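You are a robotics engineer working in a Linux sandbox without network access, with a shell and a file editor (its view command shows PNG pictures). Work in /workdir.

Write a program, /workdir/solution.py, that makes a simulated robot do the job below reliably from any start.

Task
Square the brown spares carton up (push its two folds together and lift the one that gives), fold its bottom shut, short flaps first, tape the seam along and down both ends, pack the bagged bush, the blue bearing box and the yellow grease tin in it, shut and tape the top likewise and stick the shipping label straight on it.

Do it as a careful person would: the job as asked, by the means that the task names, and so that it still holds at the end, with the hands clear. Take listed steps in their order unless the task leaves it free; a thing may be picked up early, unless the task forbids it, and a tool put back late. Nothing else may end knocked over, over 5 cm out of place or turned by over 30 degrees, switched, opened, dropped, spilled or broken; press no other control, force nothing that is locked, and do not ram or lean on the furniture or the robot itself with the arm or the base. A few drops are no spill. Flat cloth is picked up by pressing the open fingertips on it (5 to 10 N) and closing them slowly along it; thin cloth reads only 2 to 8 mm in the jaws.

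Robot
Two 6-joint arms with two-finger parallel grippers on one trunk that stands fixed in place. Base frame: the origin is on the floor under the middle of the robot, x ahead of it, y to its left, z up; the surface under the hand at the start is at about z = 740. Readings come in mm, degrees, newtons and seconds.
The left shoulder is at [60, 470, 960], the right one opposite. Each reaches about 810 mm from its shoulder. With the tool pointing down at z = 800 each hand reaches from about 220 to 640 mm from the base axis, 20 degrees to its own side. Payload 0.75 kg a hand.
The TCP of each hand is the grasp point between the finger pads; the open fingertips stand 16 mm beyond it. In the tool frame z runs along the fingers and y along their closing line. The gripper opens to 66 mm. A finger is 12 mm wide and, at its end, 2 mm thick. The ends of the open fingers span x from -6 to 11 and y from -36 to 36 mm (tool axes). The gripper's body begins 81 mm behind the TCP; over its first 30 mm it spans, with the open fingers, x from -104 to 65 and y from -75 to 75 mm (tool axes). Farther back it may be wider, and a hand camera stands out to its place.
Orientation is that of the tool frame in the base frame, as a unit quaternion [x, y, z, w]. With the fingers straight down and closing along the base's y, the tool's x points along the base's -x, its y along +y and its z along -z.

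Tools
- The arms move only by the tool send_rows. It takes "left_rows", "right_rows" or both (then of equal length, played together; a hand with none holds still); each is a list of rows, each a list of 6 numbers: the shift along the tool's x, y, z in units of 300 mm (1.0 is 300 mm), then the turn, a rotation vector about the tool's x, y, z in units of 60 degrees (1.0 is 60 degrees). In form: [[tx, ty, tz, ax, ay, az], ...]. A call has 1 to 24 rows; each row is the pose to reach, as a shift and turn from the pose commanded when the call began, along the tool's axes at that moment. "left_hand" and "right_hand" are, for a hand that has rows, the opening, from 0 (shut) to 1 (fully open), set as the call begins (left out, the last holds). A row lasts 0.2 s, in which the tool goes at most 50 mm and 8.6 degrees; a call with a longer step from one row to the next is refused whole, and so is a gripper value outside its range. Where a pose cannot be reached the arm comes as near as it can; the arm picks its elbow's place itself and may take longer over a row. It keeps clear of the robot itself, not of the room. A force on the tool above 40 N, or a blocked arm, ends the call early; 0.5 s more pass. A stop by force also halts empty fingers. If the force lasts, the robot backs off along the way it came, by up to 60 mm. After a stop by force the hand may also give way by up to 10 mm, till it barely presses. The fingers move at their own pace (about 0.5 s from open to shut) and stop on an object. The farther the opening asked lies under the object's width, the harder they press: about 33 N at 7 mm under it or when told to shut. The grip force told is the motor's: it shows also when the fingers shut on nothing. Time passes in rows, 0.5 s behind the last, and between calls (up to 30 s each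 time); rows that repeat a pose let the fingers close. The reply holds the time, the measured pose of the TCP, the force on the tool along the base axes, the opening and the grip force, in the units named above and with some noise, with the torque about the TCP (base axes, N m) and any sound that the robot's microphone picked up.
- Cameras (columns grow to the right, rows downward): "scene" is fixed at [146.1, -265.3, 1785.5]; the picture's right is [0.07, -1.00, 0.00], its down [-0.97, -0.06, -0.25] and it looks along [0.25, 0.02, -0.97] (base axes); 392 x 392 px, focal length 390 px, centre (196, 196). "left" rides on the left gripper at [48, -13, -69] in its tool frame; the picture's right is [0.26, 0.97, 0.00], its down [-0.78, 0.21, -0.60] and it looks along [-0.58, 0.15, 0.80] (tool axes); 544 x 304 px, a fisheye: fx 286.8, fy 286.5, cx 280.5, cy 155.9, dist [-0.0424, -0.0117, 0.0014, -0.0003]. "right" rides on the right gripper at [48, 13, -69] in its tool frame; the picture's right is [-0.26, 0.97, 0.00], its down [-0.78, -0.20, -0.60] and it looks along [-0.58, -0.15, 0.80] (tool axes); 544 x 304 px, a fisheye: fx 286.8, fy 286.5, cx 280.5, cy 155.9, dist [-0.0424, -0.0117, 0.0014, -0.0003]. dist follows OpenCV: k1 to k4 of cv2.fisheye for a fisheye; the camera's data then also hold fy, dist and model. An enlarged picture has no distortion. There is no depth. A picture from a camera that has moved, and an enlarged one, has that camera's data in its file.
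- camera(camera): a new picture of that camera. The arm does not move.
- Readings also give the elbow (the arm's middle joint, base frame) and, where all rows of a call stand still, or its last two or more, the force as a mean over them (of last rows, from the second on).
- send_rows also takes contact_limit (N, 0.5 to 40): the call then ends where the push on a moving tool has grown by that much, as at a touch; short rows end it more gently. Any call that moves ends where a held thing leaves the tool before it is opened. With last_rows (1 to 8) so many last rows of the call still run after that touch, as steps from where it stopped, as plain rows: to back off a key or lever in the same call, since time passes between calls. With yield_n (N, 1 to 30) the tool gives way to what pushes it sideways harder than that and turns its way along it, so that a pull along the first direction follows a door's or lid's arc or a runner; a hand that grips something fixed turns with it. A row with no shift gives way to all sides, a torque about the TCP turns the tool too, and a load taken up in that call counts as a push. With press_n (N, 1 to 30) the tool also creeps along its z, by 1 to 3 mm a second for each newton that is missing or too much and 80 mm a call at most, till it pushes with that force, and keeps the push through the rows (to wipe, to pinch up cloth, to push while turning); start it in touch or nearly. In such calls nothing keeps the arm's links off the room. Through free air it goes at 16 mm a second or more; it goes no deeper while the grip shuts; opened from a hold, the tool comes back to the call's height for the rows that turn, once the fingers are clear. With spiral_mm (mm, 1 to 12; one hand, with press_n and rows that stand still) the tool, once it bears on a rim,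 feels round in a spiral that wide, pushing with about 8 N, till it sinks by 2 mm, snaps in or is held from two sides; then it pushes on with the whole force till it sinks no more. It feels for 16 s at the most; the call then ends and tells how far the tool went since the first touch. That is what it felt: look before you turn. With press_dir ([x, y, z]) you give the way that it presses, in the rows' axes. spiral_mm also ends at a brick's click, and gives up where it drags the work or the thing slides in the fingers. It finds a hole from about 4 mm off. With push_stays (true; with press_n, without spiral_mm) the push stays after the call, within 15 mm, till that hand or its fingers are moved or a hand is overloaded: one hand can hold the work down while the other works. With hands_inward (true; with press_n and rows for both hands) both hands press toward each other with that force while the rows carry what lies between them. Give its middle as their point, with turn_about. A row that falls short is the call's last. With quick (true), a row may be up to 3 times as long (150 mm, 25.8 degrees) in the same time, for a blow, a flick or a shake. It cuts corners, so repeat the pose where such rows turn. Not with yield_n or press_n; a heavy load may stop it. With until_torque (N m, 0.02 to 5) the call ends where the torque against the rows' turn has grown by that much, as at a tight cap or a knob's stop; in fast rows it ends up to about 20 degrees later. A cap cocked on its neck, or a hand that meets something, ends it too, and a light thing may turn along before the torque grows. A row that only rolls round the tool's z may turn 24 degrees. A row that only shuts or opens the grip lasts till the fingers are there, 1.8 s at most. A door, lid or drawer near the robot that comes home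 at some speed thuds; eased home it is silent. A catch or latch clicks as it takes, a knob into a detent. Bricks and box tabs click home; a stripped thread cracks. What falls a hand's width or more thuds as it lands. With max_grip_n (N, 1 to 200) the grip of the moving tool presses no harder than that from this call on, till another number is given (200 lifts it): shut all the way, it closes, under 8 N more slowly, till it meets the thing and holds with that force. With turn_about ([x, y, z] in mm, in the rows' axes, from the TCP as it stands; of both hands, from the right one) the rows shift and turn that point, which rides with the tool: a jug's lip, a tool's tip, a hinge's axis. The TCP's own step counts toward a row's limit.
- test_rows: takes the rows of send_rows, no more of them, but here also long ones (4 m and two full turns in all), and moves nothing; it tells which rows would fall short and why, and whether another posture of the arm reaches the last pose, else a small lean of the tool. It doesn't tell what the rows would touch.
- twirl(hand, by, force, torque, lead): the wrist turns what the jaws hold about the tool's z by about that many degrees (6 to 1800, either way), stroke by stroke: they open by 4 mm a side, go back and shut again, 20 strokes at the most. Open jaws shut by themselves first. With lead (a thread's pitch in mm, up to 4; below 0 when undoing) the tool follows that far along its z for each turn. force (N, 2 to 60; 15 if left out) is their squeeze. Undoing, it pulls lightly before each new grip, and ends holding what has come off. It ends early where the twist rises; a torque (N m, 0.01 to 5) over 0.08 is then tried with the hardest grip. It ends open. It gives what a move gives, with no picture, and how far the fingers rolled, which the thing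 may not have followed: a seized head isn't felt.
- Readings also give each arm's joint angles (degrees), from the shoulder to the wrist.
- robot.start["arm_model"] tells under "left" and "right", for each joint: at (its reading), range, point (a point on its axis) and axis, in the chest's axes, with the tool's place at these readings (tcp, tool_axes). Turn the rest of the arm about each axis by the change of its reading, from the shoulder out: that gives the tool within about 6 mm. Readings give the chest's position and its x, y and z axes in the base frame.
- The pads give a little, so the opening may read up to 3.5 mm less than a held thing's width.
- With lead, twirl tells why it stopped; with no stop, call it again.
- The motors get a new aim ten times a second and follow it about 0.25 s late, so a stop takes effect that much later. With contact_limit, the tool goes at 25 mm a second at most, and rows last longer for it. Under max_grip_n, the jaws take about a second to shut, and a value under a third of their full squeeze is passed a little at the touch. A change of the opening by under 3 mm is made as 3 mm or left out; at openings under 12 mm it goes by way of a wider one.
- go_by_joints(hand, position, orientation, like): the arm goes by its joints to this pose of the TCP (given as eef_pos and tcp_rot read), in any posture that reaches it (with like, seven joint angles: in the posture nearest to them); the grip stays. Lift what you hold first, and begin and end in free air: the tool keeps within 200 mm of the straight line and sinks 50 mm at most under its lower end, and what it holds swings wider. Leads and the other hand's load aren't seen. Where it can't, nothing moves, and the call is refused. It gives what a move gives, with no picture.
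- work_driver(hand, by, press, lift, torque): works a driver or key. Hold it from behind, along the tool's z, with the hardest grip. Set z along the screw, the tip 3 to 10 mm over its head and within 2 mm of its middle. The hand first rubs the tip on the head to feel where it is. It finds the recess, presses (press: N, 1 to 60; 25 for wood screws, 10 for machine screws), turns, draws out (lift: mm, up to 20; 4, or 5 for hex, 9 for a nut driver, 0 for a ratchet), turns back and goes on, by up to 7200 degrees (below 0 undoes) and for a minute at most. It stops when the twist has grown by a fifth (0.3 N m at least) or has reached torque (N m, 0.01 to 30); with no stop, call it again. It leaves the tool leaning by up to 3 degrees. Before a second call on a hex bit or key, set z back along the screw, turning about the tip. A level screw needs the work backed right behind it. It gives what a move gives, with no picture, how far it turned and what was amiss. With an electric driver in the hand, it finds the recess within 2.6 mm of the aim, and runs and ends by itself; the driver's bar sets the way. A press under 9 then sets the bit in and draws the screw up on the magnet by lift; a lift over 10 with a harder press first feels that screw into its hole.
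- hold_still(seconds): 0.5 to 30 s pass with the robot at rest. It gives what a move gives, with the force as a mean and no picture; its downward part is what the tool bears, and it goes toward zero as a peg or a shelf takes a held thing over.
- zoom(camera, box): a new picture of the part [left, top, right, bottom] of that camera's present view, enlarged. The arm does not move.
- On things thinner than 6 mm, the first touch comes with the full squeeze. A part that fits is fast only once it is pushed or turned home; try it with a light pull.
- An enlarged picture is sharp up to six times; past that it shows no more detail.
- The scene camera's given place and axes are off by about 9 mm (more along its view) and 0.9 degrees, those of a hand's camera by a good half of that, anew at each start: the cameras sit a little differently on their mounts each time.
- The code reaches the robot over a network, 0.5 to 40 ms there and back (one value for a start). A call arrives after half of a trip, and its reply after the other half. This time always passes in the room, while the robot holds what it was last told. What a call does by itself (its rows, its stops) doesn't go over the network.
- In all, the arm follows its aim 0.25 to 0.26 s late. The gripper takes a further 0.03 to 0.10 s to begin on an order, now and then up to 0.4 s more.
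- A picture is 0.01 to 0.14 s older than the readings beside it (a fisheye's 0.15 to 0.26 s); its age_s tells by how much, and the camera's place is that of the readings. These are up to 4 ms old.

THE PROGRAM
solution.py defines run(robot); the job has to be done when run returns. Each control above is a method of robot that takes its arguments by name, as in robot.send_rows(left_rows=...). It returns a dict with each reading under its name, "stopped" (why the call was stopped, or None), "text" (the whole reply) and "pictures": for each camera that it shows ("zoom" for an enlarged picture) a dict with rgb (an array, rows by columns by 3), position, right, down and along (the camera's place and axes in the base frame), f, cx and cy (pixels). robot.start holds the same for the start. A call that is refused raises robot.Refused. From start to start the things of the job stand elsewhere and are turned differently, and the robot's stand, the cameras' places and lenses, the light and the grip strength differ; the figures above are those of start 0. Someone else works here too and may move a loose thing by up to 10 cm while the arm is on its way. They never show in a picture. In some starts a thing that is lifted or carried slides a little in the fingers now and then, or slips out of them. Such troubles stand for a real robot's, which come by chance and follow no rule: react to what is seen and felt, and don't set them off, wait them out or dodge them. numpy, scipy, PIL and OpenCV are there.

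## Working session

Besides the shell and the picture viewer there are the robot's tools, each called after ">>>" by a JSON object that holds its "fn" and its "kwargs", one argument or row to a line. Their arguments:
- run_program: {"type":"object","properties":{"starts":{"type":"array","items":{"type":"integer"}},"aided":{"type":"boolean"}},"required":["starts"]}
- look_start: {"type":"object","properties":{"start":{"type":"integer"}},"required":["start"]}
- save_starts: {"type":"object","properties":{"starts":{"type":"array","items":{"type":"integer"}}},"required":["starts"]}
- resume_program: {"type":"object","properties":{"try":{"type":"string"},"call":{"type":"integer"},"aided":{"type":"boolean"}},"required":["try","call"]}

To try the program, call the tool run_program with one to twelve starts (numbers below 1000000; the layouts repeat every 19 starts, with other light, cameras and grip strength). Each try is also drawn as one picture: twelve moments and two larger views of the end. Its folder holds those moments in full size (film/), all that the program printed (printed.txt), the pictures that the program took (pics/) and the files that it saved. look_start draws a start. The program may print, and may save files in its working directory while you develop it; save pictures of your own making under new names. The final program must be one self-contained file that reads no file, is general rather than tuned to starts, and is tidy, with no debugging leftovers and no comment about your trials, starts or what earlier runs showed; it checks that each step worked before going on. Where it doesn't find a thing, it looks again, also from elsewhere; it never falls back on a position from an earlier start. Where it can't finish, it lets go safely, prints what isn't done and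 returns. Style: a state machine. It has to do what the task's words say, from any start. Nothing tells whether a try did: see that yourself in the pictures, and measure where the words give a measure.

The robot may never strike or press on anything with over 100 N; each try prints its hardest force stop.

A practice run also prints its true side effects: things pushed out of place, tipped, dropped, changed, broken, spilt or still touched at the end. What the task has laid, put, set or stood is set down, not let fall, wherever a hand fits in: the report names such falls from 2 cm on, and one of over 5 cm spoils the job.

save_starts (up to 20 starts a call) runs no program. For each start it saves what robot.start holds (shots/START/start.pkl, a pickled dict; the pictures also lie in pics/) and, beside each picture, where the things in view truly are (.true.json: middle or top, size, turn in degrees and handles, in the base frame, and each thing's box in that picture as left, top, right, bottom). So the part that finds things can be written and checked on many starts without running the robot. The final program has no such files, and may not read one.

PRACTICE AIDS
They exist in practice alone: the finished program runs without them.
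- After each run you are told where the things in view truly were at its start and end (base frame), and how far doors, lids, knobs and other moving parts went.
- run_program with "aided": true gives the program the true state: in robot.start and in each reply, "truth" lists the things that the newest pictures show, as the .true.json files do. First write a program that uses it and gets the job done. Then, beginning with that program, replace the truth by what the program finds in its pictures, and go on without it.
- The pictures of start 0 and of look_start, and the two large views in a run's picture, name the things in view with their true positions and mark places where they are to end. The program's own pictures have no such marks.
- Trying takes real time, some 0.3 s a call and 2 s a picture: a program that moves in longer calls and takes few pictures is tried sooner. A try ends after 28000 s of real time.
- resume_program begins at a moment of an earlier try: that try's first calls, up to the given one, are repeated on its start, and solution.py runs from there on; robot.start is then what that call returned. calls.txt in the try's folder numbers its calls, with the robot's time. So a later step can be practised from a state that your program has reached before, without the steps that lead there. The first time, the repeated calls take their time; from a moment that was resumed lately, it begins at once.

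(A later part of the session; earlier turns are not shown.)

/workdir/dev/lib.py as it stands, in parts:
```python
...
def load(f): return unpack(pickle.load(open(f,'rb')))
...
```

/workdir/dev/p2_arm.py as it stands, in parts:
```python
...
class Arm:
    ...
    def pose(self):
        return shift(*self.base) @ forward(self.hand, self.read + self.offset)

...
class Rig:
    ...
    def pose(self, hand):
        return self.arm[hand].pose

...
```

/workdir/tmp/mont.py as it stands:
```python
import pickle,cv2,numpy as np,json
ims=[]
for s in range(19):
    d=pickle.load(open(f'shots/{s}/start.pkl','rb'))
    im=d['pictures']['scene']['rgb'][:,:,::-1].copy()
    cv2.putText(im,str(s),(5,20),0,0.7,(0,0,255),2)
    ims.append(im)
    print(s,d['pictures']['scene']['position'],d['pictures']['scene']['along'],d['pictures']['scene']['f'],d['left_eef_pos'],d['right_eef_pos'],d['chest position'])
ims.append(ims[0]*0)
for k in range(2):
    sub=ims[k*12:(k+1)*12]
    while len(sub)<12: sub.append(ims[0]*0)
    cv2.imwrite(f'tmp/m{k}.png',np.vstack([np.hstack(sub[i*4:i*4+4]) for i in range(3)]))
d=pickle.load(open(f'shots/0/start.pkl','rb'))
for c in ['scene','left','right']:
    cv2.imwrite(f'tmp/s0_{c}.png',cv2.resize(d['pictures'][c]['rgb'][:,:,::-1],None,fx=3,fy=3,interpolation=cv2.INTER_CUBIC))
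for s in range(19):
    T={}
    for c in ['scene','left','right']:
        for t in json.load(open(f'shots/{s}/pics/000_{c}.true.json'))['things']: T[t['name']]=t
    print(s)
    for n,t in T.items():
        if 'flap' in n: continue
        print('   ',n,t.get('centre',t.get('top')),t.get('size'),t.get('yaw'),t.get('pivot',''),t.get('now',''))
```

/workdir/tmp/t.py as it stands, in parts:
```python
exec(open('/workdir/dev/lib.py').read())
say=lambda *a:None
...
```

```bash
cd /workdir; cat dev/p2_arm.py; cat dev/lib.py; cat dev/mont.py
```

```text
# ---------------------------------------------------------------- arms

SHOULDER = {'left': V(60, 470, 960), 'right': V(60, -470, 960)}
SIGN = {'left': -1, 'right': 1}
UPPER, ELBOW_OFFSET, FORE, WRIST = 305.9, 11.23, 300.0, 199.7
LIMITS = V([-175, 175], [-104, 70], [2, 178], [-175, 175], [-105, 126], [-175, 175])
FRICTION = V(0.08, 0.74, 0.42, 0.16, 0.2, 0.16)  # degrees by which a joint trails its command
STIFFNESS = V(84, 280, 230, 60, 96, 12)  # N m per radian
NO_PUSH, NO_LOAD = np.zeros(3), np.zeros((0, 4))


class Trouble(Exception):
    """A step did not work out."""


class Refusal(Trouble):
    """The robot would not make a move."""


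def expect(condition, trouble):
    if not condition:
        raise Trouble(trouble)


def links(hand, q):
    """Poses of the shoulder, the elbow, the forearm's end, the wrist and the TCP."""
    s = SIGN[hand]
    shoulder = shift(*SHOULDER[hand]) @ turn(z=s * q[0])
    elbow = shoulder @ turn(y=q[1] + ELBOW_OFFSET) @ shift(z=UPPER) @ turn(y=q[2] - ELBOW_OFFSET)
    fore = elbow @ shift(z=FORE) @ turn(z=s * q[3])
    wrist = fore @ turn(y=q[4])
    return shoulder, elbow, fore, wrist, wrist @ turn(z=s * q[5]) @ shift(z=WRIST)


def forward(hand, q):
    return links(hand, q)[-1]


def inverse(hand, T):
    """Both elbow-up joint solutions for a TCP pose; none where it is out of reach."""
    s = SIGN[hand]
    w = T[:3, 3] - T[:3, 2] * WRIST - SHOULDER[hand]
    d = norm(w)
    if not 30 < d < UPPER + FORE - 0.5:
        return []
    azimuth, polar = bearing(w), bearing([w[2], norm(w[:2])])
    q2 = polar - np.degrees(np.arccos((UPPER ** 2 + d * d - FORE ** 2) / (2 * UPPER * d))) - ELBOW_OFFSET
    pitch = polar + np.degrees(np.arccos((FORE ** 2 + d * d - UPPER ** 2) / (2 * FORE * d)))
    M = (turn(z=azimuth) @ turn(y=pitch)).T @ T
    q4, q5, q6 = bearing(M[:2, 2]), np.degrees(np.arccos(np.clip(M[2, 2], -1, 1))), bearing([-M[2, 0], M[2, 1]])
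    q = V(s * azimuth, q2, pitch - q2, s * q4, q5, s * q6)
    return [q, twin(q)]


def twin(q):
    """The other posture of the wrist that gives the same pose."""
    return V(*q[:3], wrap(q[3] + 180), -q[4], wrap(q[5] + 180))


def margin(q):
    return np.minimum(q - LIMITS[:, 0], LIMITS[:, 1] - q).min()


def jacobian(hand, q):
    """TCP motion (m, rad; base axes) for each joint's motion (rad)."""
    shoulder, elbow, fore, wrist, tool = links(hand, q)
    s = SIGN[hand]
    axes = np.array([s * Z, shoulder[:3, 1], elbow[:3, 1], s * fore[:3, 2], fore[:3, 1], s * tool[:3, 2]])
    pivots = np.array([T[:3, 3] for T in (shoulder, shoulder, elbow, fore, fore, fore)])
    return np.hstack([np.cross(axes, tool[:3, 3] - pivots) / 1000, axes]).T


def sag(q):
    """Degrees by which the joints sink under the arm's own weight."""
    upper, fore, tool = sin(q[1] + ELBOW_OFFSET), sin(q[1] + q[2]), forward('right', np.r_[0, q[1:]])[0, 2]
    return V(0, 1.1 * upper + 0.42 * fore + 0.4 * tool, 0.38 * fore + 0.35 * tool, 0, 0, 0)


class Arm:
    """One arm: its calibration, where it is, where it should be and what it was told."""

    def __init__(self, hand):
        self.hand = hand
        self.offset = np.zeros(6)  # true minus read joint angles
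        self.base = np.zeros(3)  # true minus given place of the shoulder
        self.mount = np.zeros(6)  # true against given place of the camera
        self.read = self.goal = self.sent = None
        self.way = np.zeros(6)  # side of the friction on which each joint lies
        self.trim = np.zeros(6)
        self.push = np.zeros(6)  # force and torque that the tool should exert
        self.load = NO_LOAD  # balls that fill what the hand carries, in the tool's frame

    @property
    def pose(self):
        return shift(*self.base) @ forward(self.hand, self.read + self.offset)

    @property
    def aim(self):
        return shift(*self.base) @ forward(self.hand, self.goal + self.offset)

    def postures(self, T):
        return [q - self.offset for q in inverse(self.hand, shift(*-self.base) @ T)]

    def solve(self, T, near=None, room=1.5):
        found = sorted(self.postures(T), key=lambda q: 0 if near is None else np.abs(q - near).sum())
        return found[0] if found and margin(found[0]) > room else None

    def command(self, q, push):
        """The joint command that brings the soft arm to q while it exerts this push."""
        self.way = np.clip(self.way + 2 * (q - self.goal), -1, 1)
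        self.goal, self.push = q, push
        bend = np.degrees(jacobian(self.hand, q).T @ push / STIFFNESS)
        sent = q - sag(q) + self.way * FRICTION + self.trim + bend
        return np.clip(sent, LIMITS[:, 0] + 0.3, LIMITS[:, 1] - 0.3)

    def rest(self):
        """After a stop the robot takes the measured pose as its command."""
        self.goal, self.sent = self.read.copy(), self.read.copy()
        self.way, self.trim, self.push = np.zeros((3, 6))


class Rig:
    """The robot, moved and read in calibrated poses."""

    def __init__(self, robot):
        self.robot = robot
        self.reading = {}
        self.arm = {hand: Arm(hand) for hand in HANDS}
        self.scene_mount = np.zeros(6)
        self.scene_given = robot.start['pictures']['scene']
        self.balance = {camera: tint(data['rgb']) for camera, data in robot.start['pictures'].items()}
        self.note(robot.start)
        self.rest()

    def rest(self):
        for arm in self.arm.values():
            arm.rest()

    def note(self, reply):
        self.reading.update({k: v for k, v in reply.items() if k.startswith(HANDS)})
        for hand, arm in self.arm.items():
            arm.read = np.delete(V(*self.reading[hand + '_joint angles']), 2)
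            if arm.sent is not None and abs(wrap(arm.read[3] - arm.sent[3])) > 90:
                arm.goal, arm.sent = twin(arm.goal), twin(arm.sent)
        return reply

    def order(self, control, commands, **arguments):
        """Call a control that brings the arms to these joint commands."""
        try:
            reply = getattr(self.robot, control)(**arguments)
        except self.robot.Refused as refusal:
            for hand in commands:
                self.arm[hand].goal = self.arm[hand].read
            raise Refusal(f'the robot refused a move: {refusal}')
        for hand, q in commands.items():
            self.arm[hand].sent = q
        if self.note(reply)['stopped']:
            self.rest()
            raise Trouble(reply['stopped'])

    def pose(self, hand):
        return self.arm[hand].pose

    def aim(self, hand):
        return self.arm[hand].aim

    def force(self, hand):
        return V(*self.reading[hand + '_force'])

    def width(self, hand):
        return self.reading[hand + '_grip_width']

    def move(self, ways, step=40, swing=7, **options):
        """Go straight through each hand's poses."""
        ways = {hand: list(np.reshape(way, (-1, 4, 4))) for hand, way in ways.items()}
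        count = max(map(len, ways.values()))
        ways = {hand: [self.aim(hand)] + way + way[-1:] * (count - len(way)) for hand, way in ways.items()}
        paths = {hand: [self.arm[hand].goal] for hand in ways}
        for i in range(count):
            legs = {hand: local(way[i], way[i + 1]) for hand, way in ways.items()}
            rows = int(max(max(norm(leg[:3]) / step, norm(leg[3:]) / swing) for leg in legs.values())) + 1
            for hand, leg in legs.items():
                for j in range(1, rows + 1):
                    T = ways[hand][i] @ small(leg * j / rows)
                    q = self.arm[hand].solve(T, paths[hand][-1])
                    expect(q is not None, f'the {hand} hand cannot reach {T[:3, 3].round()}')
                    paths[hand].append(q)
        self.play({hand: path[1:] for hand, path in paths.items()}, **options)

    def play(self, paths, push=None, grip=None, **options):
        """Play joint paths; the pushes change evenly on the way, the grips at its start."""
        count = len(next(iter(paths.values())))
        joints = {}
        for hand, path in paths.items():
            arm = self.arm[hand]
            end = np.r_[push[hand], 0, 0, 0][:6] if hand in (push or {}) else arm.push
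            pushes = np.linspace(arm.push, end, count + 1)[1:]
            joints[hand] = [arm.sent] + [arm.command(q, w) for q, w in zip(path, pushes)]
        rows = []
        for i in range(count):
            legs = [local(forward(hand, q[i]), forward(hand, q[i + 1])) for hand, q in joints.items()]
            jolt = max(np.abs(q[i + 1] - q[i]).max() for q in joints.values())
            parts = int(max(jolt / 13, *(max(norm(leg[:3]) / 47, norm(leg[3:]) / 8.2) for leg in legs))) + 1
            rows += [{hand: q[i] + (q[i + 1] - q[i]) * (j + 1) / parts for hand, q in joints.items()}
                     for j in range(parts)]
        options.update({hand + '_hand': float(np.clip(mm / 66, 0, 1)) for hand, mm in (grip or {}).items()})
        for first in range(0, len(rows), 24):
            part = rows[first:first + 24]
            for hand in paths:
                start = forward(hand, self.arm[hand].sent)
                options[hand + '_rows'] = [(local(start, forward(hand, row[hand])) / np.repeat([300, 60], 3)).tolist()
                                           for row in part]
            self.order('send_rows', part[-1], **options)

    def stay(self, hands, rows=3, **options):
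        self.play({hand: [self.arm[hand].goal] * rows for hand in hands}, **options)

    def settle(self, hands, within=1.5, tries=2):
        """Take up what the soft joints still lack."""
        for _ in range(tries):
            late = [hand for hand in hands if norm(local(self.pose(hand), self.aim(hand))[:3]) > within]
            if not late:
                break
            for arm in (self.arm[hand] for hand in late):
                lack = arm.goal - arm.read
                arm.way = np.where(np.abs(lack) > 0.15, np.sign(lack), arm.way)
                arm.trim = np.clip(arm.trim + 0.8 * lack, -3, 3)
            self.stay(late, 2)

    def grip(self, openings, rows=4, **options):
        self.stay(openings, rows, grip=openings, **options)

    def jump(self, hand, q):
        """Go to these joint readings through free air; gently, by rows, if the elbow is stretched, where haste reads as a blow."""
        arm = self.arm[hand]
        arm.trim = np.zeros(6)
        if min(q[2], arm.goal[2]) > 60 or (V(q[4], arm.goal[4]) * np.sign(q[4])).min() < 15:
            sent = arm.command(q, np.zeros(6))
            told = forward(hand, sent)
            with suppress(Refusal):
                return self.order('go_by_joints', {hand: sent}, hand=hand, position=told[:3, 3].tolist(), like=np.insert(sent, 2, 0).tolist(),
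                                  orientation=Rotation.from_matrix(told[:3, :3]).as_quat().tolist())
            say('REFUSED', hand, arm.goal.round(), q.round())  # DEV
        shares = (1 - cos(np.linspace(0, 180, int(np.abs(q - arm.goal).max() / 7) + 5)[1:])) / 2
        self.play({hand: arm.goal + np.outer(shares, q - arm.goal)}, push={hand: NO_PUSH})

    def picture(self, camera, data):
        view = View(data, self.balance[camera])
        if camera == 'scene':
            seat = View(self.scene_given).pose
            view.pose = seat @ small(self.scene_mount) @ inv(seat) @ view.pose
        else:
            arm = self.arm[camera]
            view.on_tool = inv(forward(camera, arm.read)) @ view.pose
            view.joints = arm.read
            view.pose = arm.pose @ remount(view.on_tool, arm.mount)
        return view

    def see(self, camera):
        return self.picture(camera, self.note(self.robot.camera(camera=camera))['pictures'][camera])

    def look(self, point, size):
        """An enlarged scene picture of about this many mm round a point."""
        whole = self.picture('scene', self.scene_given)
        half = min(size / 2 * whole.f[0] / norm(point - whole.pose[:3, 3]), whole.centre.min() - 1)
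        u = np.clip(whole.project(point), half, 2 * whole.centre - half)
        reply = self.robot.zoom(camera='scene', box=np.r_[u - half, u + half].tolist())
        return self.picture('scene', reply['pictures']['zoom'])

import glob,pickle,json,time,os,sys
for f in sorted(glob.glob('/workdir/dev/p[0-9]_*.py')): exec(compile(open(f).read(),f,'exec'))
np.set_printoptions(precision=1, suppress=True, linewidth=200)
say=print
h_=open('/workdir/dev/harness.py').read(); exec(h_[h_.index('def pack'):h_.index('def save')])
def load(f): return unpack(pickle.load(open(f,'rb')))
def truth(s):
    T={}
    for c in ('left','right','scene'): T.update({t['name']:t for t in json.load(open(f'/workdir/shots/{s}/pics/000_{c}.true.json'))['things']})
    return T
def trueplace(T):
    for n,off in (('left wall',V(0,35)),('back wall',V(0,-170))):
        t=T.get('brown spares carton '+n)
        if t:
            yaw=bearing(-V(*t['axis'])); return V(*(V(*t['centre'][:2])-turn(z=yaw)[:2,:2]@off),yaw)
def ortho(v,z,x0,x1,y0,y1,k=3,T=np.eye(4)):
    xs=np.arange(x0,x1,1/k); ys=np.arange(y1,y0,-1/k)
    P=np.stack([*np.meshgrid(xs,ys),np.full((len(ys),len(xs)),z)],-1)
    u=v.project(apply(T,P)).astype(np.float32)-0.5
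    im=cv2.remap(v.rgb[:,:,::-1],u[...,0],u[...,1],cv2.INTER_CUBIC).copy()
    for x in range(int(np.ceil(x0/20))*20,x1,20):
        cv2.line(im,(int((x-x0)*k),0),(int((x-x0)*k),8),(255,255,255)); cv2.putText(im,str(x),(int((x-x0)*k)-10,20),0,0.33,(255,255,255))
        for y in range(int(np.ceil(y0/20))*20,y1,20):
            cv2.circle(im,(int((x-x0)*k),int((y1-y)*k)),1,(255,255,255),-1)
    for y in range(int(np.ceil(y0/20))*20,y1,20): cv2.putText(im,str(y),(0,int((y1-y)*k)+4),0,0.33,(255,255,255))
    return im
def why(arm,way,blocks,opening=66):
    way=dense(way); out=[]
    for first in inverse(arm.hand,way[0]):
        path=[first]
        for i,T in enumerate(way):
            q=arm.solve(T,path[-1],-90)
            if q is None: out.append('reach@%d/%d'%(i,len(way))); break
            path.append(q)
        else:
            path=np.array(path[1:]); G=np.array([[gap(hull(arm,q,opening)[len(arm.load):-4],[TABLE_TOP])]+[gap(hull(arm,q,opening),[b]) for b in [TRUNK]+blocks] for q in path]); i,j=np.unravel_index(G.argmin(),G.shape)
            m=np.minimum(path-LIMITS[:,0],LIMITS[:,1]-path); a,b=np.unravel_index(m.argmin(),m.shape)
            out.append('room %.0f(b%d@%d/%d) jolt %.0f@%d marg %.0f(q%d@%d) q5 %.0f q3 %.0f'%(G.min(),j,i,len(way),np.abs(np.diff(path,axis=0)).max(initial=0),np.abs(np.diff(path,axis=0)).max(1,initial=0).argmax() if len(path)>1 else 0,m.min(),b+1,a,np.abs(path[:,4]).min(),path[:,2].min()))
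    return ' | '.join(out) or 'reach@0'
import sys,cv2,numpy as np,glob,os
# usage: mont.py run cols width names...
key=sorted(os.listdir('/workdir/runs'))[-1][:3] if sys.argv[1]=='last' else sys.argv[1]
runs=sorted(glob.glob('/workdir/runs/'+key)) or sorted(glob.glob('/workdir/runs/'+key+'*'))
cols=int(sys.argv[2]); W=int(sys.argv[3])
fs=[]
for run in runs:
    for n in sys.argv[4:]: fs+=sorted(glob.glob(run+'/'+n+'.png'),key=lambda f:[int(t) if t.isdigit() else t for t in __import__('re').split(r'(\d+)',f)])
ims=[]
for f in fs:
    im=cv2.imread(f); im=cv2.resize(im,(W,int(im.shape[0]*W/im.shape[1])),interpolation=cv2.INTER_CUBIC if W>im.shape[1] else cv2.INTER_AREA)
    cv2.putText(im,(f.split('start')[-1].split('/')[0]+':' if len(runs)>1 else '')+os.path.basename(f)[:-4],(4,16),0,0.55,(255,0,255),2); ims.append(im)
rows=[]
for i in range(0,len(ims),cols):
    r=ims[i:i+cols]; H=max(x.shape[0] for x in r)
    r=[np.vstack([x,np.zeros((H-x.shape[0],W,3),np.uint8)]) for x in r]
    while len(r)<cols: r.append(np.zeros((H,W,3),np.uint8))
    rows.append(np.hstack(r))
cv2.imwrite('/workdir/tmp/a.png',np.vstack(rows)); print(run,len(fs))
```

```bash
cd /workdir; ls runs/091_start34 | grep -E '^v(29|32)' | head -20; grep -n "SLID" runs/091_start34/log.txt | head -3; cat dev/p3_see.py | sed -n 1,130p
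```

```text
v327r.pkl
v327r.png
264:SLID
279:SLID
294:SLID

# ---------------------------------------------------------------- pictures

LENS = {hand: facing(V(47.8, 12.8 * s, -69.4), V(-0.578, -0.153 * s, 0.802), V(-0.775, -0.206 * s, -0.597))
        for hand, s in SIGN.items()}
SIGHT = {hand: unit(LENS[hand][:3, 2] + V(0.25, 0, 0.1)) for hand in HANDS}  # where the fingers hide least
WIDE_SIGHT = {hand: unit(LENS[hand][:3, 2] + V(0.12, 0, 0.05)) for hand in HANDS}  # with more of the picture all round


def remount(on_tool, mount):
    return shift(*(on_tool[:3, 3] + mount[:3])) @ turn(*mount[3:]) @ shift(*-on_tool[:3, 3]) @ on_tool


def opened(mask, size=3):
    return cv2.morphologyEx(mask.astype(np.uint8), cv2.MORPH_OPEN, np.ones((size, size), np.uint8)) > 0


def grown(mask, size):
    return cv2.dilate(mask.astype(np.uint8), np.ones((size, size), np.uint8)) > 0


def crossings(score, where, most):
    """Some of the sub-pixel places at which the score changes its sign."""
    found = []
    for axis in (0, 1):
        after = np.roll(score, -1, axis)
        hit = where & (score * after < 0)
        hit[-1, :] = hit[:, -1] = False
        y, x = np.nonzero(hit)
        t = score[hit] / (score[hit] - after[hit])
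        found.append(np.c_[x + t * axis, y + t * (1 - axis)] + 0.5)
    return np.random.default_rng(0).permutation(np.vstack(found))[:most]


def tint(rgb):
    """Factors for red, green and blue that make the green mat in this picture grey."""
    image = cv2.blur(rgb.astype(np.float32), (3, 3)).reshape(-1, 3) + 2
    red, _, blue = np.log(image / image[:, 1:2]).T
    mat = (red < -0.17) & (red > -0.55) & (blue < -0.05) & (blue > -0.45) & (image[:, 1] > 45)
    return np.exp(-V(np.median(red[mat]), 0, np.median(blue[mat]))) if mat.sum() > 500 else V(1.38, 1, 1.23)


# least and most red, least and most blue (as logs of their ratio to green), least brightness; all against the mat
COLOURS = {'mat': (-0.16, 0.13, -0.2, 0.16, 0.25), 'card': (0.4, 0.78, -0.4, 0.0, 0.3), 'tape': (0.56, 0.98, -1.9, -0.4, 0.25),
           'red': (1.0, 3, -0.4, 0.5, 0.1), 'yellow': (0.2, 0.56, -4, -0.35, 1.0), 'blue': (-1.5, 0.2, 0.42, 2, 0.2),
           'pale': (0.16, 0.45, 0.04, 0.33, 0.8), 'white': (0.16, 0.45, 0.0, 0.33, 1.2)}


class View:
    """A picture with its camera."""

    def __init__(self, data, balance=1.0):
        self.rgb, self.balance = data['rgb'], balance
        self.pose = shift(*data['position'])
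        self.pose[:3, :3] = Rotation.from_matrix(np.column_stack([data[k] for k in ('right', 'down', 'along')])).as_matrix()
        self.f = V(data['f'], data.get('fy', data['f']))
        self.centre = V(data['cx'], data['cy'])
        self.dist = data.get('dist')

    def bend(self, angle):
        return 1 + sum(k * angle ** (2 * i + 2) for i, k in enumerate(self.dist))

    def project(self, points):
        p = apply(inv(self.pose), points)
        r = norm(p[..., :2], axis=-1, keepdims=True) + 1e-9
        angle = np.minimum(np.arctan2(r, p[..., 2:]), 1.4)
        return self.centre + self.f * p[..., :2] / r * (np.tan(angle) if self.dist is None else angle * self.bend(angle))

    def rays(self, pixels):
        """Unit directions of pixels in the camera's own axes."""
        xy = (np.asarray(pixels, float) - self.centre) / self.f
        r = norm(xy, axis=-1, keepdims=True) + 1e-9
        angle = np.arctan(r)
        if self.dist is not None:
            for _ in range(9):
                angle = r / self.bend(np.minimum(angle, 1.4))
        return np.concatenate([xy / r * np.sin(angle), np.cos(angle)], -1)

    @cached_property
    def image(self):
        return (cv2.GaussianBlur(self.rgb.astype(np.float32), (0, 0), 0.7) + 2) * self.balance

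    @cached_property
    def masks(self):
        level = self.image[..., 1]
        red, blue = np.log(self.image[..., 0] / level), np.log(self.image[..., 2] / level)
        hues = {name: (red > c[0]) & (red < c[1]) & (blue > c[2]) & (blue < c[3]) for name, c in COLOURS.items()}
        table = (hues['mat'] | hues['card']) & (level > 30)
        usual = np.median(level[table]) if table.mean() > 0.03 else 110
        masks = {name: hue & (level > COLOURS[name][4] * usual) for name, hue in hues.items()}
        return dict(masks, bright=(level > 0.6 * usual) & ~masks['mat'] & ~masks['card'])

    def mask(self, *colours):
        return np.any([self.masks[name] for name in colours], axis=0)

    def sample(self, values, points):
        """The values of the pixels in which the points appear."""
        u = (self.project(points) - 0.5).reshape(-1, 2)
        return ndimage.map_coordinates(values.astype(np.float32), u.T[::-1], order=1).reshape(np.shape(points)[:-1])

    def at(self, points, *colours):
        """How much the picture has these colours where the points appear; without colours, whether they appear."""
        return self.sample(self.mask(*colours) if colours else self.rgb.max(2) > 3, points)

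    def outline(self, colours, ground=(), most=300):
        """Rays to the places where these colours meet those of the ground, or any other."""
        thing = opened(self.mask(*colours))
        ground = opened(self.mask(*ground)) if ground else ~ndimage.binary_fill_holes(thing)
        thing, ground = (cv2.GaussianBlur(mask.astype(np.float32), (0, 0), 1.5) for mask in (thing, ground))
        return self.rays(crossings(thing - ground, (thing > 0.08) & (ground > 0.08), most))

    def card_outline(self, most=400):
        """Rays to the places where card meets the mat."""
        near = grown(opened(self.mask('card')), 7) & grown(opened(self.mask('mat')), 7)
        return self.rays(crossings(self.image[..., 0] - 1.33 * self.image[..., 1], near, most))

    def misses(self, rays, pose, quads):
        """Pixels by which each ray misses the outline of the quads at this pose."""
        return outside(rays, apply(inv(self.pose) @ pose, quads)) * self.f[0]


def grid(frame, length, width, step):
    """Points in rows and columns on the frame's xy plane."""
    x, y = np.mgrid[-length / 2:length / 2 + 1e-6:step, -width / 2:width / 2 + 1e-6:step]
    return apply(frame, np.dstack([x, y, 0 * x]))


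def patches(mask):
    """The mask's connected parts, the largest first."""
    labels, count = ndimage.label(mask)
```

```bash
cd /workdir; sed -n 250,300p runs/091_start34/log.txt | cut -c1-200; ls runs/091_start34/v*r.png | tail -30 | xargs -n1 basename | tr '\n' ' '; echo; grep -n "gun in hand" -A1 runs/091_start135/log.txt | cut -c1-220 | head -40
```

```text
#284 hold r p [ 307 -238 1025] e [-0.4  0.6 -1.1] F [ 3  0 -1] w 0.0 q [  16    2  112   50   88 -113]
== take_gun #284 t 438
   STANCE [ 369.2 -185.4] 33.3 share 1.00 400 
   stance err [-1.3 -4.  -0.7]
   TRUTH  carton@[ 296 -230  876] y-56.0 t90 bbf=90 bw=92 fbf=90 lbf=90 lw=88 rbf=90 rw=88
CHOSE right look_from.make [60.   0.4  0.  -1. ] 6 [-33.  -6. 107.  15.  90.  -9.]
      rest 1.00 0.90
      rest 0.73 0.74
      rest 1.00 0.16
      rest 1.00 0.16
   GUN [ 448. -559.] 9
   gun 71 (340, -580, 960) 70 [-35.  -3. 138.  52.  30.  95.]
#293 at r p [ 382 -601  760] e [ 1.1 -3.8  2.3] F [-5  1 11] w 45.4 q [-35  24 141 114  27  28]
== tape #298 t 468
SLID
#308 down r p [ 382 -599  761] e [ 1.  -1.4  3.3] F [-3  0  0] w 21.9 q [-35  24 141 114  27  28]
== take_gun #310 t 492
   STANCE [ 369.3 -185.5] 33.4 share 1.00 400 
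   stance err [-1.2 -4.1 -0.6]
   TRUTH  carton@[ 296 -230  876] y-56.0 t90 bbf=90 bw=92 fbf=90 lbf=90 lw=88 rbf=90 rw=88
CHOSE right look_from.make [60.   0.4  0.  -1. ] 6 [-33.  -6. 107.  15.  90.  -9.]
      rest 1.00 0.89
      rest 0.77 0.75
      rest 1.00 0.19
      rest 1.00 0.15
   GUN [ 454. -559.] 9
   gun 71 (340, -580, 960) 70 [-34.  -3. 138.  52.  29.  97.]
#320 at r p [ 387 -598  760] e [ 0.3 -2.3  2.2] F [-5  1 11] w 45.1 q [-34  24 140 114  26  30]
== tape #325 t 524
SLID
#335 down r p [ 388 -596  761] e [1.3 0.4 2.6] F [-2  1  2] w 21.9 q [-34  24 141 115  26  28]
== take_gun #337 t 548
   STANCE [ 369.2 -185.5] 33.3 share 1.00 400 
   stance err [-1.3 -4.  -0.7]
   TRUTH  carton@[ 296 -230  876] y-56.0 t90 bbf=90 bw=92 fbf=90 lbf=90 lw=88 rbf=90 rw=88
CHOSE right look_from.make [60.   0.4  0.  -1. ] 6 [-32.  -5. 106.  15.  90.  -8.]
      rest 1.00 0.91
      rest 0.69 0.74
      rest 1.00 0.18
      rest 1.00 0.15
   GUN [ 460. -556.] 8
   gun 71 (340, -580, 960) 70 [-32.  -2. 137.  52.  28.  99.]
#347 at r p [ 395 -598  761] e [ 1.9 -5.2  2.9] F [-4 -1  5] w 44.8 q [-32  24 139 115  25  30]
== tape #352 t 580
SLID
#362 down r p [ 396 -595  762] e [ 2.8 -2.2  4.3] F [-3  1  1] w 21.9 q [-32  24 140 116  26  29]
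== take_gun #364 t 605
   STANCE [ 369.2 -185.5] 33.4 share 0.99 400 
   stance err [-1.3 -4.1 -0.6]
   TRUTH  carton@[ 296 -230  876] y-56.0 t90 bbf=90 bw=92 fbf=90 lbf=90 lw=88 rbf=90 rw=88
CHOSE right look_from.make [60.   0.4  0.  -1. ] 6 [-31.  -4. 106.  15.  90.  -7.]
v421r.png v431r.png v446r.png v456r.png v471r.png v481r.png v496r.png v506r.png v521r.png v531r.png v546r.png v556r.png v571r.png v582r.png v597r.png v607r.png v622r.png v632r.png v647r.png v657r.png v672r.png v682r.png v697r.png v707r.png v722r.png v733r.png v748r.png v759r.png v774r.png v785r.png 
255:   gun in hand: roller [ -2.2  -1.7 -41.4] [-1.6 -0.5  2.1  0.4 14.4 -0.2]
256-   INHAND mid [ 2.9 -0.1 -4.7] handle [ 2.9 -0.6 -8. ] roller~ [2.8 0.6 0.3] w 21.9 28.2
--
337:   gun in hand: roller [ -1.6  -2.3 -37.5] [-1.5 -0.9  2.   1.1 13.2  0.3]
338-   INHAND mid [ 2.4  1.5 -5.1] handle [ 2.6 -0.1 -6.9] roller~ [ 2.1  3.8 -2.6] w 21.9 27.5
--
414:   gun in hand: roller [ -2.8  -1.4 -38.8] [-0.5 -0.2  2.2  1.  13.6  0.2]
415-   INHAND mid [ 2.  -0.1 -4. ] handle [ 1.4 -1.2 -5.9] roller~ [ 3.   1.6 -1. ] w 21.9 27.5
--
686:   gun in hand: roller [ -2.6  -2.5 -32.8] [ 0.1 -2.7  3.1  1.2 11.9  1. ]
687-   INHAND mid [ 2.4  1.8 -6.2] handle [ 2.6  1.1 -5.2] roller~ [ 2.1  2.8 -7.6] w 21.9 27.6
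```

```bash
cd /workdir; python3 dev/mont.py 091_start34 2 544 v299r v300r v326r v327r; ls runs/091_start34 | grep -E '^v(299|300|326|327)'; sed -n 240,275p runs/091_start135/log.txt | cut -c1-220; cat runs/091_start135/printed.txt | head -30
```

```text
/workdir/runs/091_start34 2
v300r.pkl
v300r.png
v327r.pkl
v327r.png
#236 hold l p [ 290 -102  945] e [ 4.3  3.6 -2.5] F [ 0  0 13] w 65.6 q [ 72  28  85 -27  22  34]
#236 hold r p [ 278 -234 1022] e [-0.4 -0.5 -3.9] F [1 1 0] w 0.0 q [  18   -3  117   52   85 -115]
== take_gun #236 t 362
   STANCE [ 335.4 -185.6] 31.8 share 0.81 400 
   stance err [-4.7 -1.3 -0.2]
   TRUTH  carton@[ 265 -228  876] y-58.0 t90 bbf=90 bw=92 fbf=90 lbf=90 lw=88 rbf=90 rw=88
CHOSE right look_from.make [60.   0.3 -0.5 -1. ] 6 [ -8. -11. 113.  -4.  80.  26.]
      rest 1.00 0.95
      rest 1.00 0.66
      rest 1.00 0.38
      rest 0.99 0.20
   GUN [ 426. -621.] 9
   gun 71 (340, -580, 960) 65 [-48.   0. 133.  51.  37.  85.]
#244 at r p [ 358 -660  758] e [-1.4 -1.  -0.3] F [-4  3  6] w 45.4 q [-48  25 136  92  28  37]
== tape #249 t 393
   gun in hand: roller [ -2.2  -1.7 -41.4] [-1.6 -0.5  2.1  0.4 14.4 -0.2]
   INHAND mid [ 2.9 -0.1 -4.7] handle [ 2.9 -0.6 -8. ] roller~ [2.8 0.6 0.3] w 21.9 28.2
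# 254 [-165.7  -57.   -50. ] [0. 0.] roller [  -2.1 -164.5  -57.6] w 21.9 felt 0.2 L [  4.  95. 204.]
# 255 [-141.7  -57.   -50. ] [0. 0.] roller [  -1.8 -141.5  -57. ] w 21.9 felt -0.5 L [  4.  95. 204.]
# 256 [-135.7  -57.   -50. ] [5. 0.] roller [  -1.7 -138.1  -57.3] w 21.9 felt 4.1 L [  4.  95. 204.]
# 257 [-135.7  -57.   -50. ] [6.5 0. ] roller [  -1.1 -137.6  -56.2] w 21.9 felt 4.4 L [  4.  95. 204.]
# 258 [-135.7  -57.   -50. ] [7.7 0. ] roller [  -1.7 -136.3  -56. ] w 21.9 felt 5.7 L [  4.  95. 204.]
# 259 [-135.7  -40.   -50. ] [7.7 0. ] roller [  -2.8 -130.8  -38. ] w 21.9 felt 5.9 L [  4.  95. 206.]
# 260 [-135.7  -20.   -50. ] [7.7 0. ] roller [  -1.8 -129.8  -18.7] w 21.9 felt 5.1 L [  4.  95. 205.]
# 261 [-135.7   -4.   -50. ] [7.7 0. ] roller [  -2.1 -129.4   -3.4] w 21.9 felt 5.2 L [  4.  95. 206.]
# 264 [-110.5   19.    10. ] [0. 0.] roller [   3.5 -110.5   23.2] w 21.9 felt 0.1 L [  4.  95. 205.]
# 265 [-110.5   14.    10. ] [ 1. -9.] roller [  -4.  -103.4   11.3] w 21.9 felt 0.2 L [  4.  95. 205.]
# 266 [-75.   11.3  14. ] [ 0. -9.] roller [ -2.4 -80.9   8.1] w 21.9 felt 1.9 L [  4.  95. 205.]
# 267 [-30.    8.1  17. ] [ 0. -9.] roller [  0.3 -37.2   8.2] w 21.9 felt 2.5 L [  4.  95. 205.]
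# 268 [10.   8.2 18. ] [ 0. -9.] roller [1.  2.4 7.7] w 21.9 felt -3.2 L [  4.  95. 205.]
# 273 [50.  8. 20.] [ 0. -9.] roller [-2.1 43.1  7.9] w 21.9 felt -3.3 L [ 69.  95. 204.]
# 274 [90.   7.9 22. ] [ 0. -9.] roller [ 0.8 84.1  7.2] w 21.9 felt -3.5 L [ 69.  95. 205.]
# 275 [122.5   7.2  22. ] [ 0. -9.] roller [  1.1 114.6   7.4] w 21.9 felt -3.7 L [ 69.  95. 205.]
# 276 [122.5  14.   26. ] [0. 0.] roller [ -1.7 122.7  13.4] w 21.9 felt -0.2 L [ 69.  95. 205.]
TROUBLE tape the right hand cannot reach [ 194.   69. 1028.] | expect:117 < move:281 < go:1788 < run:1848 < tape:2364
#286 down r p [ 357 -659  762] e [-2.   0.2  3.6] F [-2  1  0] w 21.9 q [-48  24 136  92  28  37]
make_room: the jaws missed the blue bearing box
tape: the right hand cannot reach [ 194.   69. 1028.]
check_tape: the tape does not cover the seam and both ends
tape: the tape gun has slid in the jaws
tape: the right hand cannot reach [ 196.   72. 1029.]
check_tape: the tape does not cover the seam and both ends
tape: the right hand cannot reach [ 229.   54. 1056.]
check_tape: the tape does not cover the seam and both ends
tape: the tape gun has slid in the jaws
tape: the tape gun has slid in the jaws
tape: the tape gun has slid in the jaws
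Not done: shut and tape its bottom
```

View /workdir/tmp/a.png

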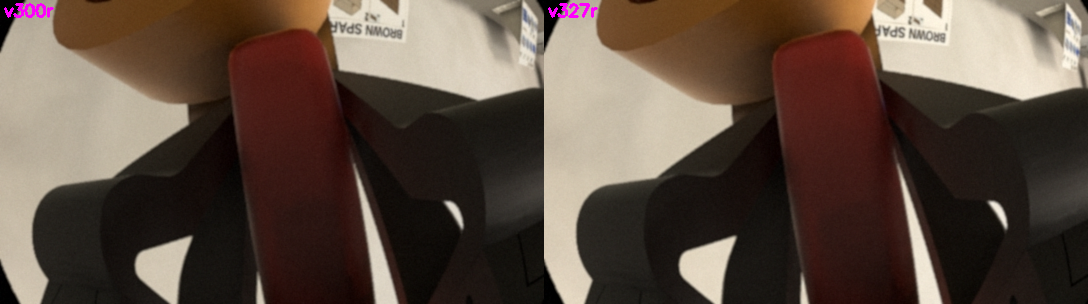

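```bash
cd /workdir; for s in 30 130 135 26 29 31 37; do grep -E "^== tape " -A2 runs/091_start$s/log.txt | grep -v '^--' | cut -c1-150 | head -9 | sed "s/^/$s /"; done; sed -n '/def inhand/,/^def /p' dev/harness.py
```

```text
30 == tape #189 t 288
30    gun in hand: roller [ 0.5 -0.4 -3.9] [-0.5 -0.   0.   0.1  1.4 -0.1]
30    INHAND mid [ 3.1  6.2 -3.3] handle [ 3.5  5.8 -4.4] roller~ [ 2.6  6.8 -1.7] w 21.8 23.8
30 == tape #441 t 715
30    gun in hand: roller [-0.3 -1.3 -2.2] [-0.4 -0.8  1.3  0.2  1.2 -0.1]
30    INHAND mid [ 4.1  5.9 -5.2] handle [ 3.5  5.7 -6.9] roller~ [ 5.1  6.2 -2.5] w 21.8 24.2
130 == tape #233 t 363
130    gun in hand: roller [ 3.1 -1.3 -2.9] [-3.2 -0.8 -0.5  1.   1.6  0.4]
130    INHAND mid [ 2.9  3.6 -3. ] handle [ 3.3  2.9 -4.2] roller~ [ 2.3  4.6 -1.2] w 21.8 32.9
130 == tape #495 t 837
130    gun in hand: roller [ 1.6 -0.5  0. ] [-1.9 -2.   0.6  1.   0.8  1.2]
130    INHAND mid [ 3.5  3.2 -3.9] handle [ 2.7  3.8 -4.6] roller~ [ 4.6  2.3 -2.8] w 21.8 33.8
135 == tape #249 t 393
135    gun in hand: roller [ -2.2  -1.7 -41.4] [-1.6 -0.5  2.1  0.4 14.4 -0.2]
135    INHAND mid [ 2.9 -0.1 -4.7] handle [ 2.9 -0.6 -8. ] roller~ [2.8 0.6 0.3] w 21.9 28.2
135 == tape #339 t 558
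135 SLID
135 #349 down r p [ 358 -658  760] e [-0.6 -0.5  1.6] F [-2  2  0] w 21.9 q [-48  24 137  94  28  35]
135 == tape #364 t 612
135    gun in hand: roller [ -1.6  -2.3 -37.5] [-1.5 -0.9  2.   1.1 13.2  0.3]
135    INHAND mid [ 2.4  1.5 -5.1] handle [ 2.6 -0.1 -6.9] roller~ [ 2.1  3.8 -2.6] w 21.9 27.5
26 == tape #198 t 299
26    gun in hand: roller [-0.2  0.3 -0.1] [-0.3 -0.7  1.3  0.4  0.6  0.6]
26    INHAND mid [ 2.8 -2.4 -3.3] handle [ 2.1 -4.1 -4.6] roller~ [ 3.8  0.1 -1.5] w 21.8 33.0
26 == tape #478 t 766
26    gun in hand: roller [-2.8 -6.5  1.5] [-1.  -1.6  5.   2.2  1.4 -0.6]
26    INHAND mid [ 5.1 -0.1 -6.3] handle [ 6.1 -5.  -7. ] roller~ [ 3.6  7.3 -5.3] w 21.8 33.1
26 == tape #603 t 1001
26    gun in hand: roller [-5.2 -6.1 -8.4] [ 0.3 -2.4  8.8  0.6  5.1 -1.1]
26    INHAND mid [ 7.3 -0.4 -6.3] handle [  8.4  -4.3 -13.5] roller~ [5.6 5.4 4.5] w 21.8 33.7
29 == tape #273 t 433
29    gun in hand: roller [-1.3 -3.1 -3.4] [ 1.  -0.   0.   1.2  1.1 -0.4]
29    INHAND mid [ 1.4  0.3 -3. ] handle [ 1.2 -1.7 -4.1] roller~ [ 1.7  3.4 -1.5] w 21.8 31.4
37 == tape #301 t 498
37    gun in hand: roller [  1.8  -3.3 -12.7] [-3.2 -1.5  1.7  1.9  5.5  0.6]
37    INHAND mid [2.5 2.5 2. ] handle [2.6 0.8 1.2] roller~ [2.3 5.2 3.2] w 21.8 24.7
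def inhand(g,H):
    if not PICS: return
    G=g.pose('right')@inv(H); g.look(G[:3,3],400)
    for t in g.robot.fresh:
        if 'gun' in t['name']:
            a=apply(inv(G),V(*t['centre']))-V(-38,-10,0); b=apply(inv(G),V(*t['handles'][0]))-V(-131.4,-27,0)
            say('   INHAND mid',a,'handle',b,'roller~',a+(a-b)*1.5,'w',g.width('right'),g.reading['right_grasp_force'])
STOP_AT=None; CACHE=True; PICS=True
def run(robot):
```

```bash
cd /workdir; python3 - <<'E'
import cv2,numpy as np,glob,re
exec(open('/workdir/dev/lib.py').read())
L=[('30',191),('135',251),('37',303),('26',605),('130',235),('34',300)]
ims=[]
for s,c in L:
    f=f'runs/091_start{s}/v{c}r'
    v=load(f+'.pkl'); im=v.rgb[:,:,::-1].copy()
    tool=v.pose@inv(v.on_tool)
    print(s,v.rgb.shape,v.f,v.centre,v.on_tool[:3,3],v.on_tool[:3,2]*100,v.on_tool[:3,1]*100)
    cv2.putText(im,s,(5,20),0,0.7,(255,0,255),2); ims.append(cv2.resize(im,(544,304)))
cv2.imwrite('tmp/a.png',np.vstack([np.hstack(ims[i:i+2]) for i in (0,2,4)]))
E
```

```text
30 (304, 544, 3) [286.8 286.5] [280.5 155.9] [ 47.7  13.  -69.6] [-57.7 -15.5  80.2] [-77.5 -20.6 -59.8]
135 (304, 544, 3) [286.8 286.5] [280.5 155.9] [ 47.3  12.7 -68.7] [-57.7 -15.3  80.2] [-77.6 -20.5 -59.7]
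37 (304, 544, 3) [286.8 286.5] [280.5 155.9] [ 48.3  12.3 -69.7] [-57.6 -15.4  80.3] [-77.6 -20.5 -59.7]
26 (304, 544, 3) [286.8 286.5] [280.5 155.9] [ 48.   12.7 -69.9] [-57.8 -15.2  80.2] [-77.5 -20.6 -59.8]
130 (304, 544, 3) [286.8 286.5] [280.5 155.9] [ 48.3  13.  -69.3] [-57.6 -15.2  80.3] [-77.6 -20.6 -59.6]
34 (304, 544, 3) [286.8 286.5] [280.5 155.9] [ 47.7  12.6 -68.5] [-57.7 -15.4  80.2] [-77.5 -20.6 -59.7]
```

View /workdir/tmp/a.png

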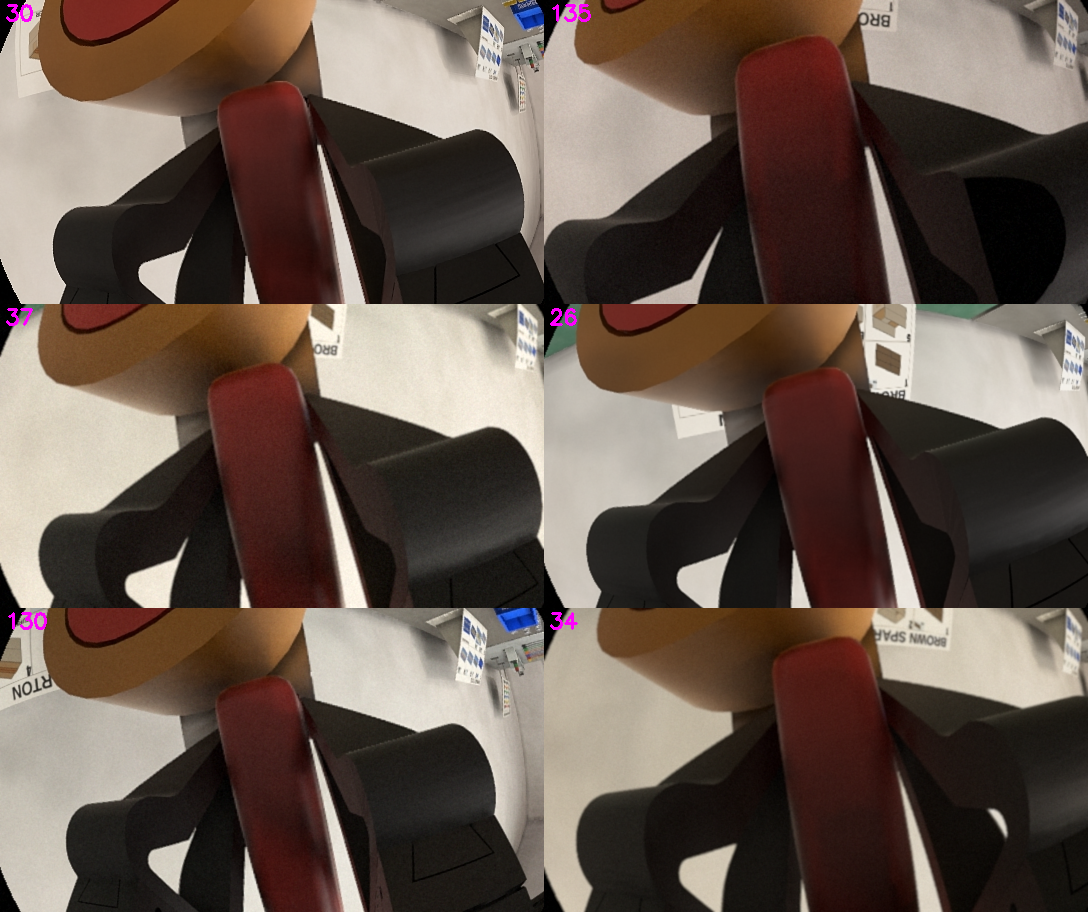

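```bash
cd /workdir; sed -n '/def robust_fit/,/^def [a-z_]*(.*):$/p' dev/p3_see.py | head -30; sed -n 130,215p dev/p3_see.py | grep -n "def " ; python3 - <<'E'
import glob,re,os
n=0
for d in sorted(glob.glob('/workdir/runs/0[5-9]*')):
    if not os.path.exists(d+'/log.txt'): continue
    L=open(d+'/log.txt').read()
    for m in re.finditer(r'== tape #(\d+)',L):
        c=int(m.group(1)); 
        f=[k for k in (c+1,c+2,c+3) if os.path.exists(f'{d}/v{k}r.pkl')]
        if f: n+=1; print(d[-14:],c,f,end=' | ')
print(n)
E
```

```text
def robust_fit(misses, spread, widest=16.0):
    """Parameters of about this spread that make most misses (px) vanish; their covariance; the share that fits."""
    x, spread = np.zeros(len(spread)), np.asarray(spread, float)
    for scale in np.geomspace(widest, 0.5, 6):
        for _ in range(6):
            e, J = slopes(lambda v: misses(v * spread), x)
            weight = 60 / max(len(e), 1) / (scale ** 2 + e ** 2)
            H = J.T @ (J * weight[:, None]) + np.eye(len(x))
            change = np.linalg.solve(H, J.T @ (weight * e) + x)
            x = x - change
            if np.abs(J @ change).max(initial=0) < 0.15 * scale:
                break
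    return x * spread, inv(H) * np.outer(spread, spread), np.sum(np.abs(e) < 1.2) / max(len(e), 1)


# ---------------------------------------------------------------- the carton's shape

LENGTH, WIDTH, CARD, FLAP = 240.0, 170.0, 3.7, 86.0
HALF_HEIGHT = (46.8, 50.8)  # of the short and of the long walls
END, BACK = LENGTH / 2 + CARD, WIDTH / 2 + CARD  # from the middle to the outer face of a short and of a long wall
OPEN_END, SHUT_END = HALF_HEIGHT[1] + FLAP, HALF_HEIGHT[1] + CARD  # from the middle to an open and to a shut end
TALL, LOW = OPEN_END + SHUT_END, 2 * SHUT_END  # the height of the shut upper end over open and over shut flaps
OPEN = (0,) * 4  # the folds of an open end's flaps


def panels(angle=90.0, top=(0, 0, 0, 0), bottom=(0, 0, 0, 0)):
5:def rectangle(points):
11:def outside(rays, quads):
23:def slopes(function, x, step=1e-3):
28:def robust_fit(misses, spread, widest=16.0):
53:def panels(angle=90.0, top=(0, 0, 0, 0), bottom=(0, 0, 0, 0)):
71:def lying(x, y, yaw, angle):
76:def box_faces(low, high):
82:def drum_faces(radius, low, high):
ns/065_start14 383 [385] | ns/069_start14 383 [385] | uns/070_start0 184 [186] | uns/070_start0 408 [410] | uns/070_start0 475 [477] | ns/070_start13 182 [184] | ns/070_start13 351 [353] | uns/070_start3 176 [178] | uns/070_start5 183 [185] | uns/070_start5 429 [431] | uns/070_start7 202 [204] | uns/070_start7 416 [418] | uns/073_start1 233 [235] | ns/073_start11 192 [194] | ns/073_start11 425 [427] | ns/073_start16 230 [232] | ns/073_start17 217 [219] | ns/073_start17 462 [464] | uns/073_start2 230 [232] | uns/073_start4 213 [215] | uns/073_start4 494 [496] | uns/073_start4 583 [585] | uns/073_start6 193 [195] | uns/073_start6 282 [284] | uns/073_start6 531 [533] | uns/073_start6 607 [609] | uns/073_start8 263 [265] | uns/073_start9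 185 [187] | uns/073_start9 459 [461] | uns/073_start9 537 [539] | uns/074_start8 265 [267] | ns/075_start20 209 [211] | ns/075_start20 538 [540] | ns/075_start21 235 [237] | ns/075_start21 481 [483] | ns/075_start22 185 [187] | ns/075_start22 452 [454] | ns/075_start22 531 [533] | ns/075_start29 231 [233] | ns/075_start29 357 [359] | ns/075_start30 191 [193] | ns/075_start31 215 [217] | ns/075_start32 176 [178] | ns/075_start32 443 [445] | ns/075_start32 550 [552] | ns/075_start36 294 [296] | ns/075_start36 567 [569] | ns/075_start36 675 [677] | ns/075_start36 771 [773] | ns/075_start37 235 [237] | s/091_start130 233 [235] | s/091_start130 495 [497] | s/091_start135 249 [251] | s/091_start135 339 [341] | s/091_start135 364 [366] | s/091_start135 470 [472] | s/091_start135 716 [718] | s/091_start135 741 [743] | s/091_start135 766 [768] | s/091_start135 791 [793] | ns/091_start26 198 [200] | ns/091_start26 478 [480] | ns/091_start26 603 [605] | ns/091_start26 697 [699] | ns/091_start29 273 [275] | ns/091_start30 189 [191] | ns/091_start30 441 [443] | ns/091_start34 298 [300] | ns/091_start34 325 [327] | ns/091_start34 352 [354] | ns/091_start34 379 [381] | ns/091_start34 404 [406] | ns/091_start34 429 [431] | ns/091_start34 454 [456] | ns/091_start34 479 [481] | ns/091_start34 504 [506] | ns/091_start34 529 [531] | ns/091_start34 554 [556] | ns/091_start34 580 [582] | ns/091_start34 605 [607] | ns/091_start34 630 [632] | ns/091_start34 655 [657] | ns/091_start34 680 [682] | ns/091_start34 705 [707] | ns/091_start34 731 [733] | ns/091_start34 757 [759] | ns/091_start34 783 [785] | ns/091_start37 301 [303] | 88
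```

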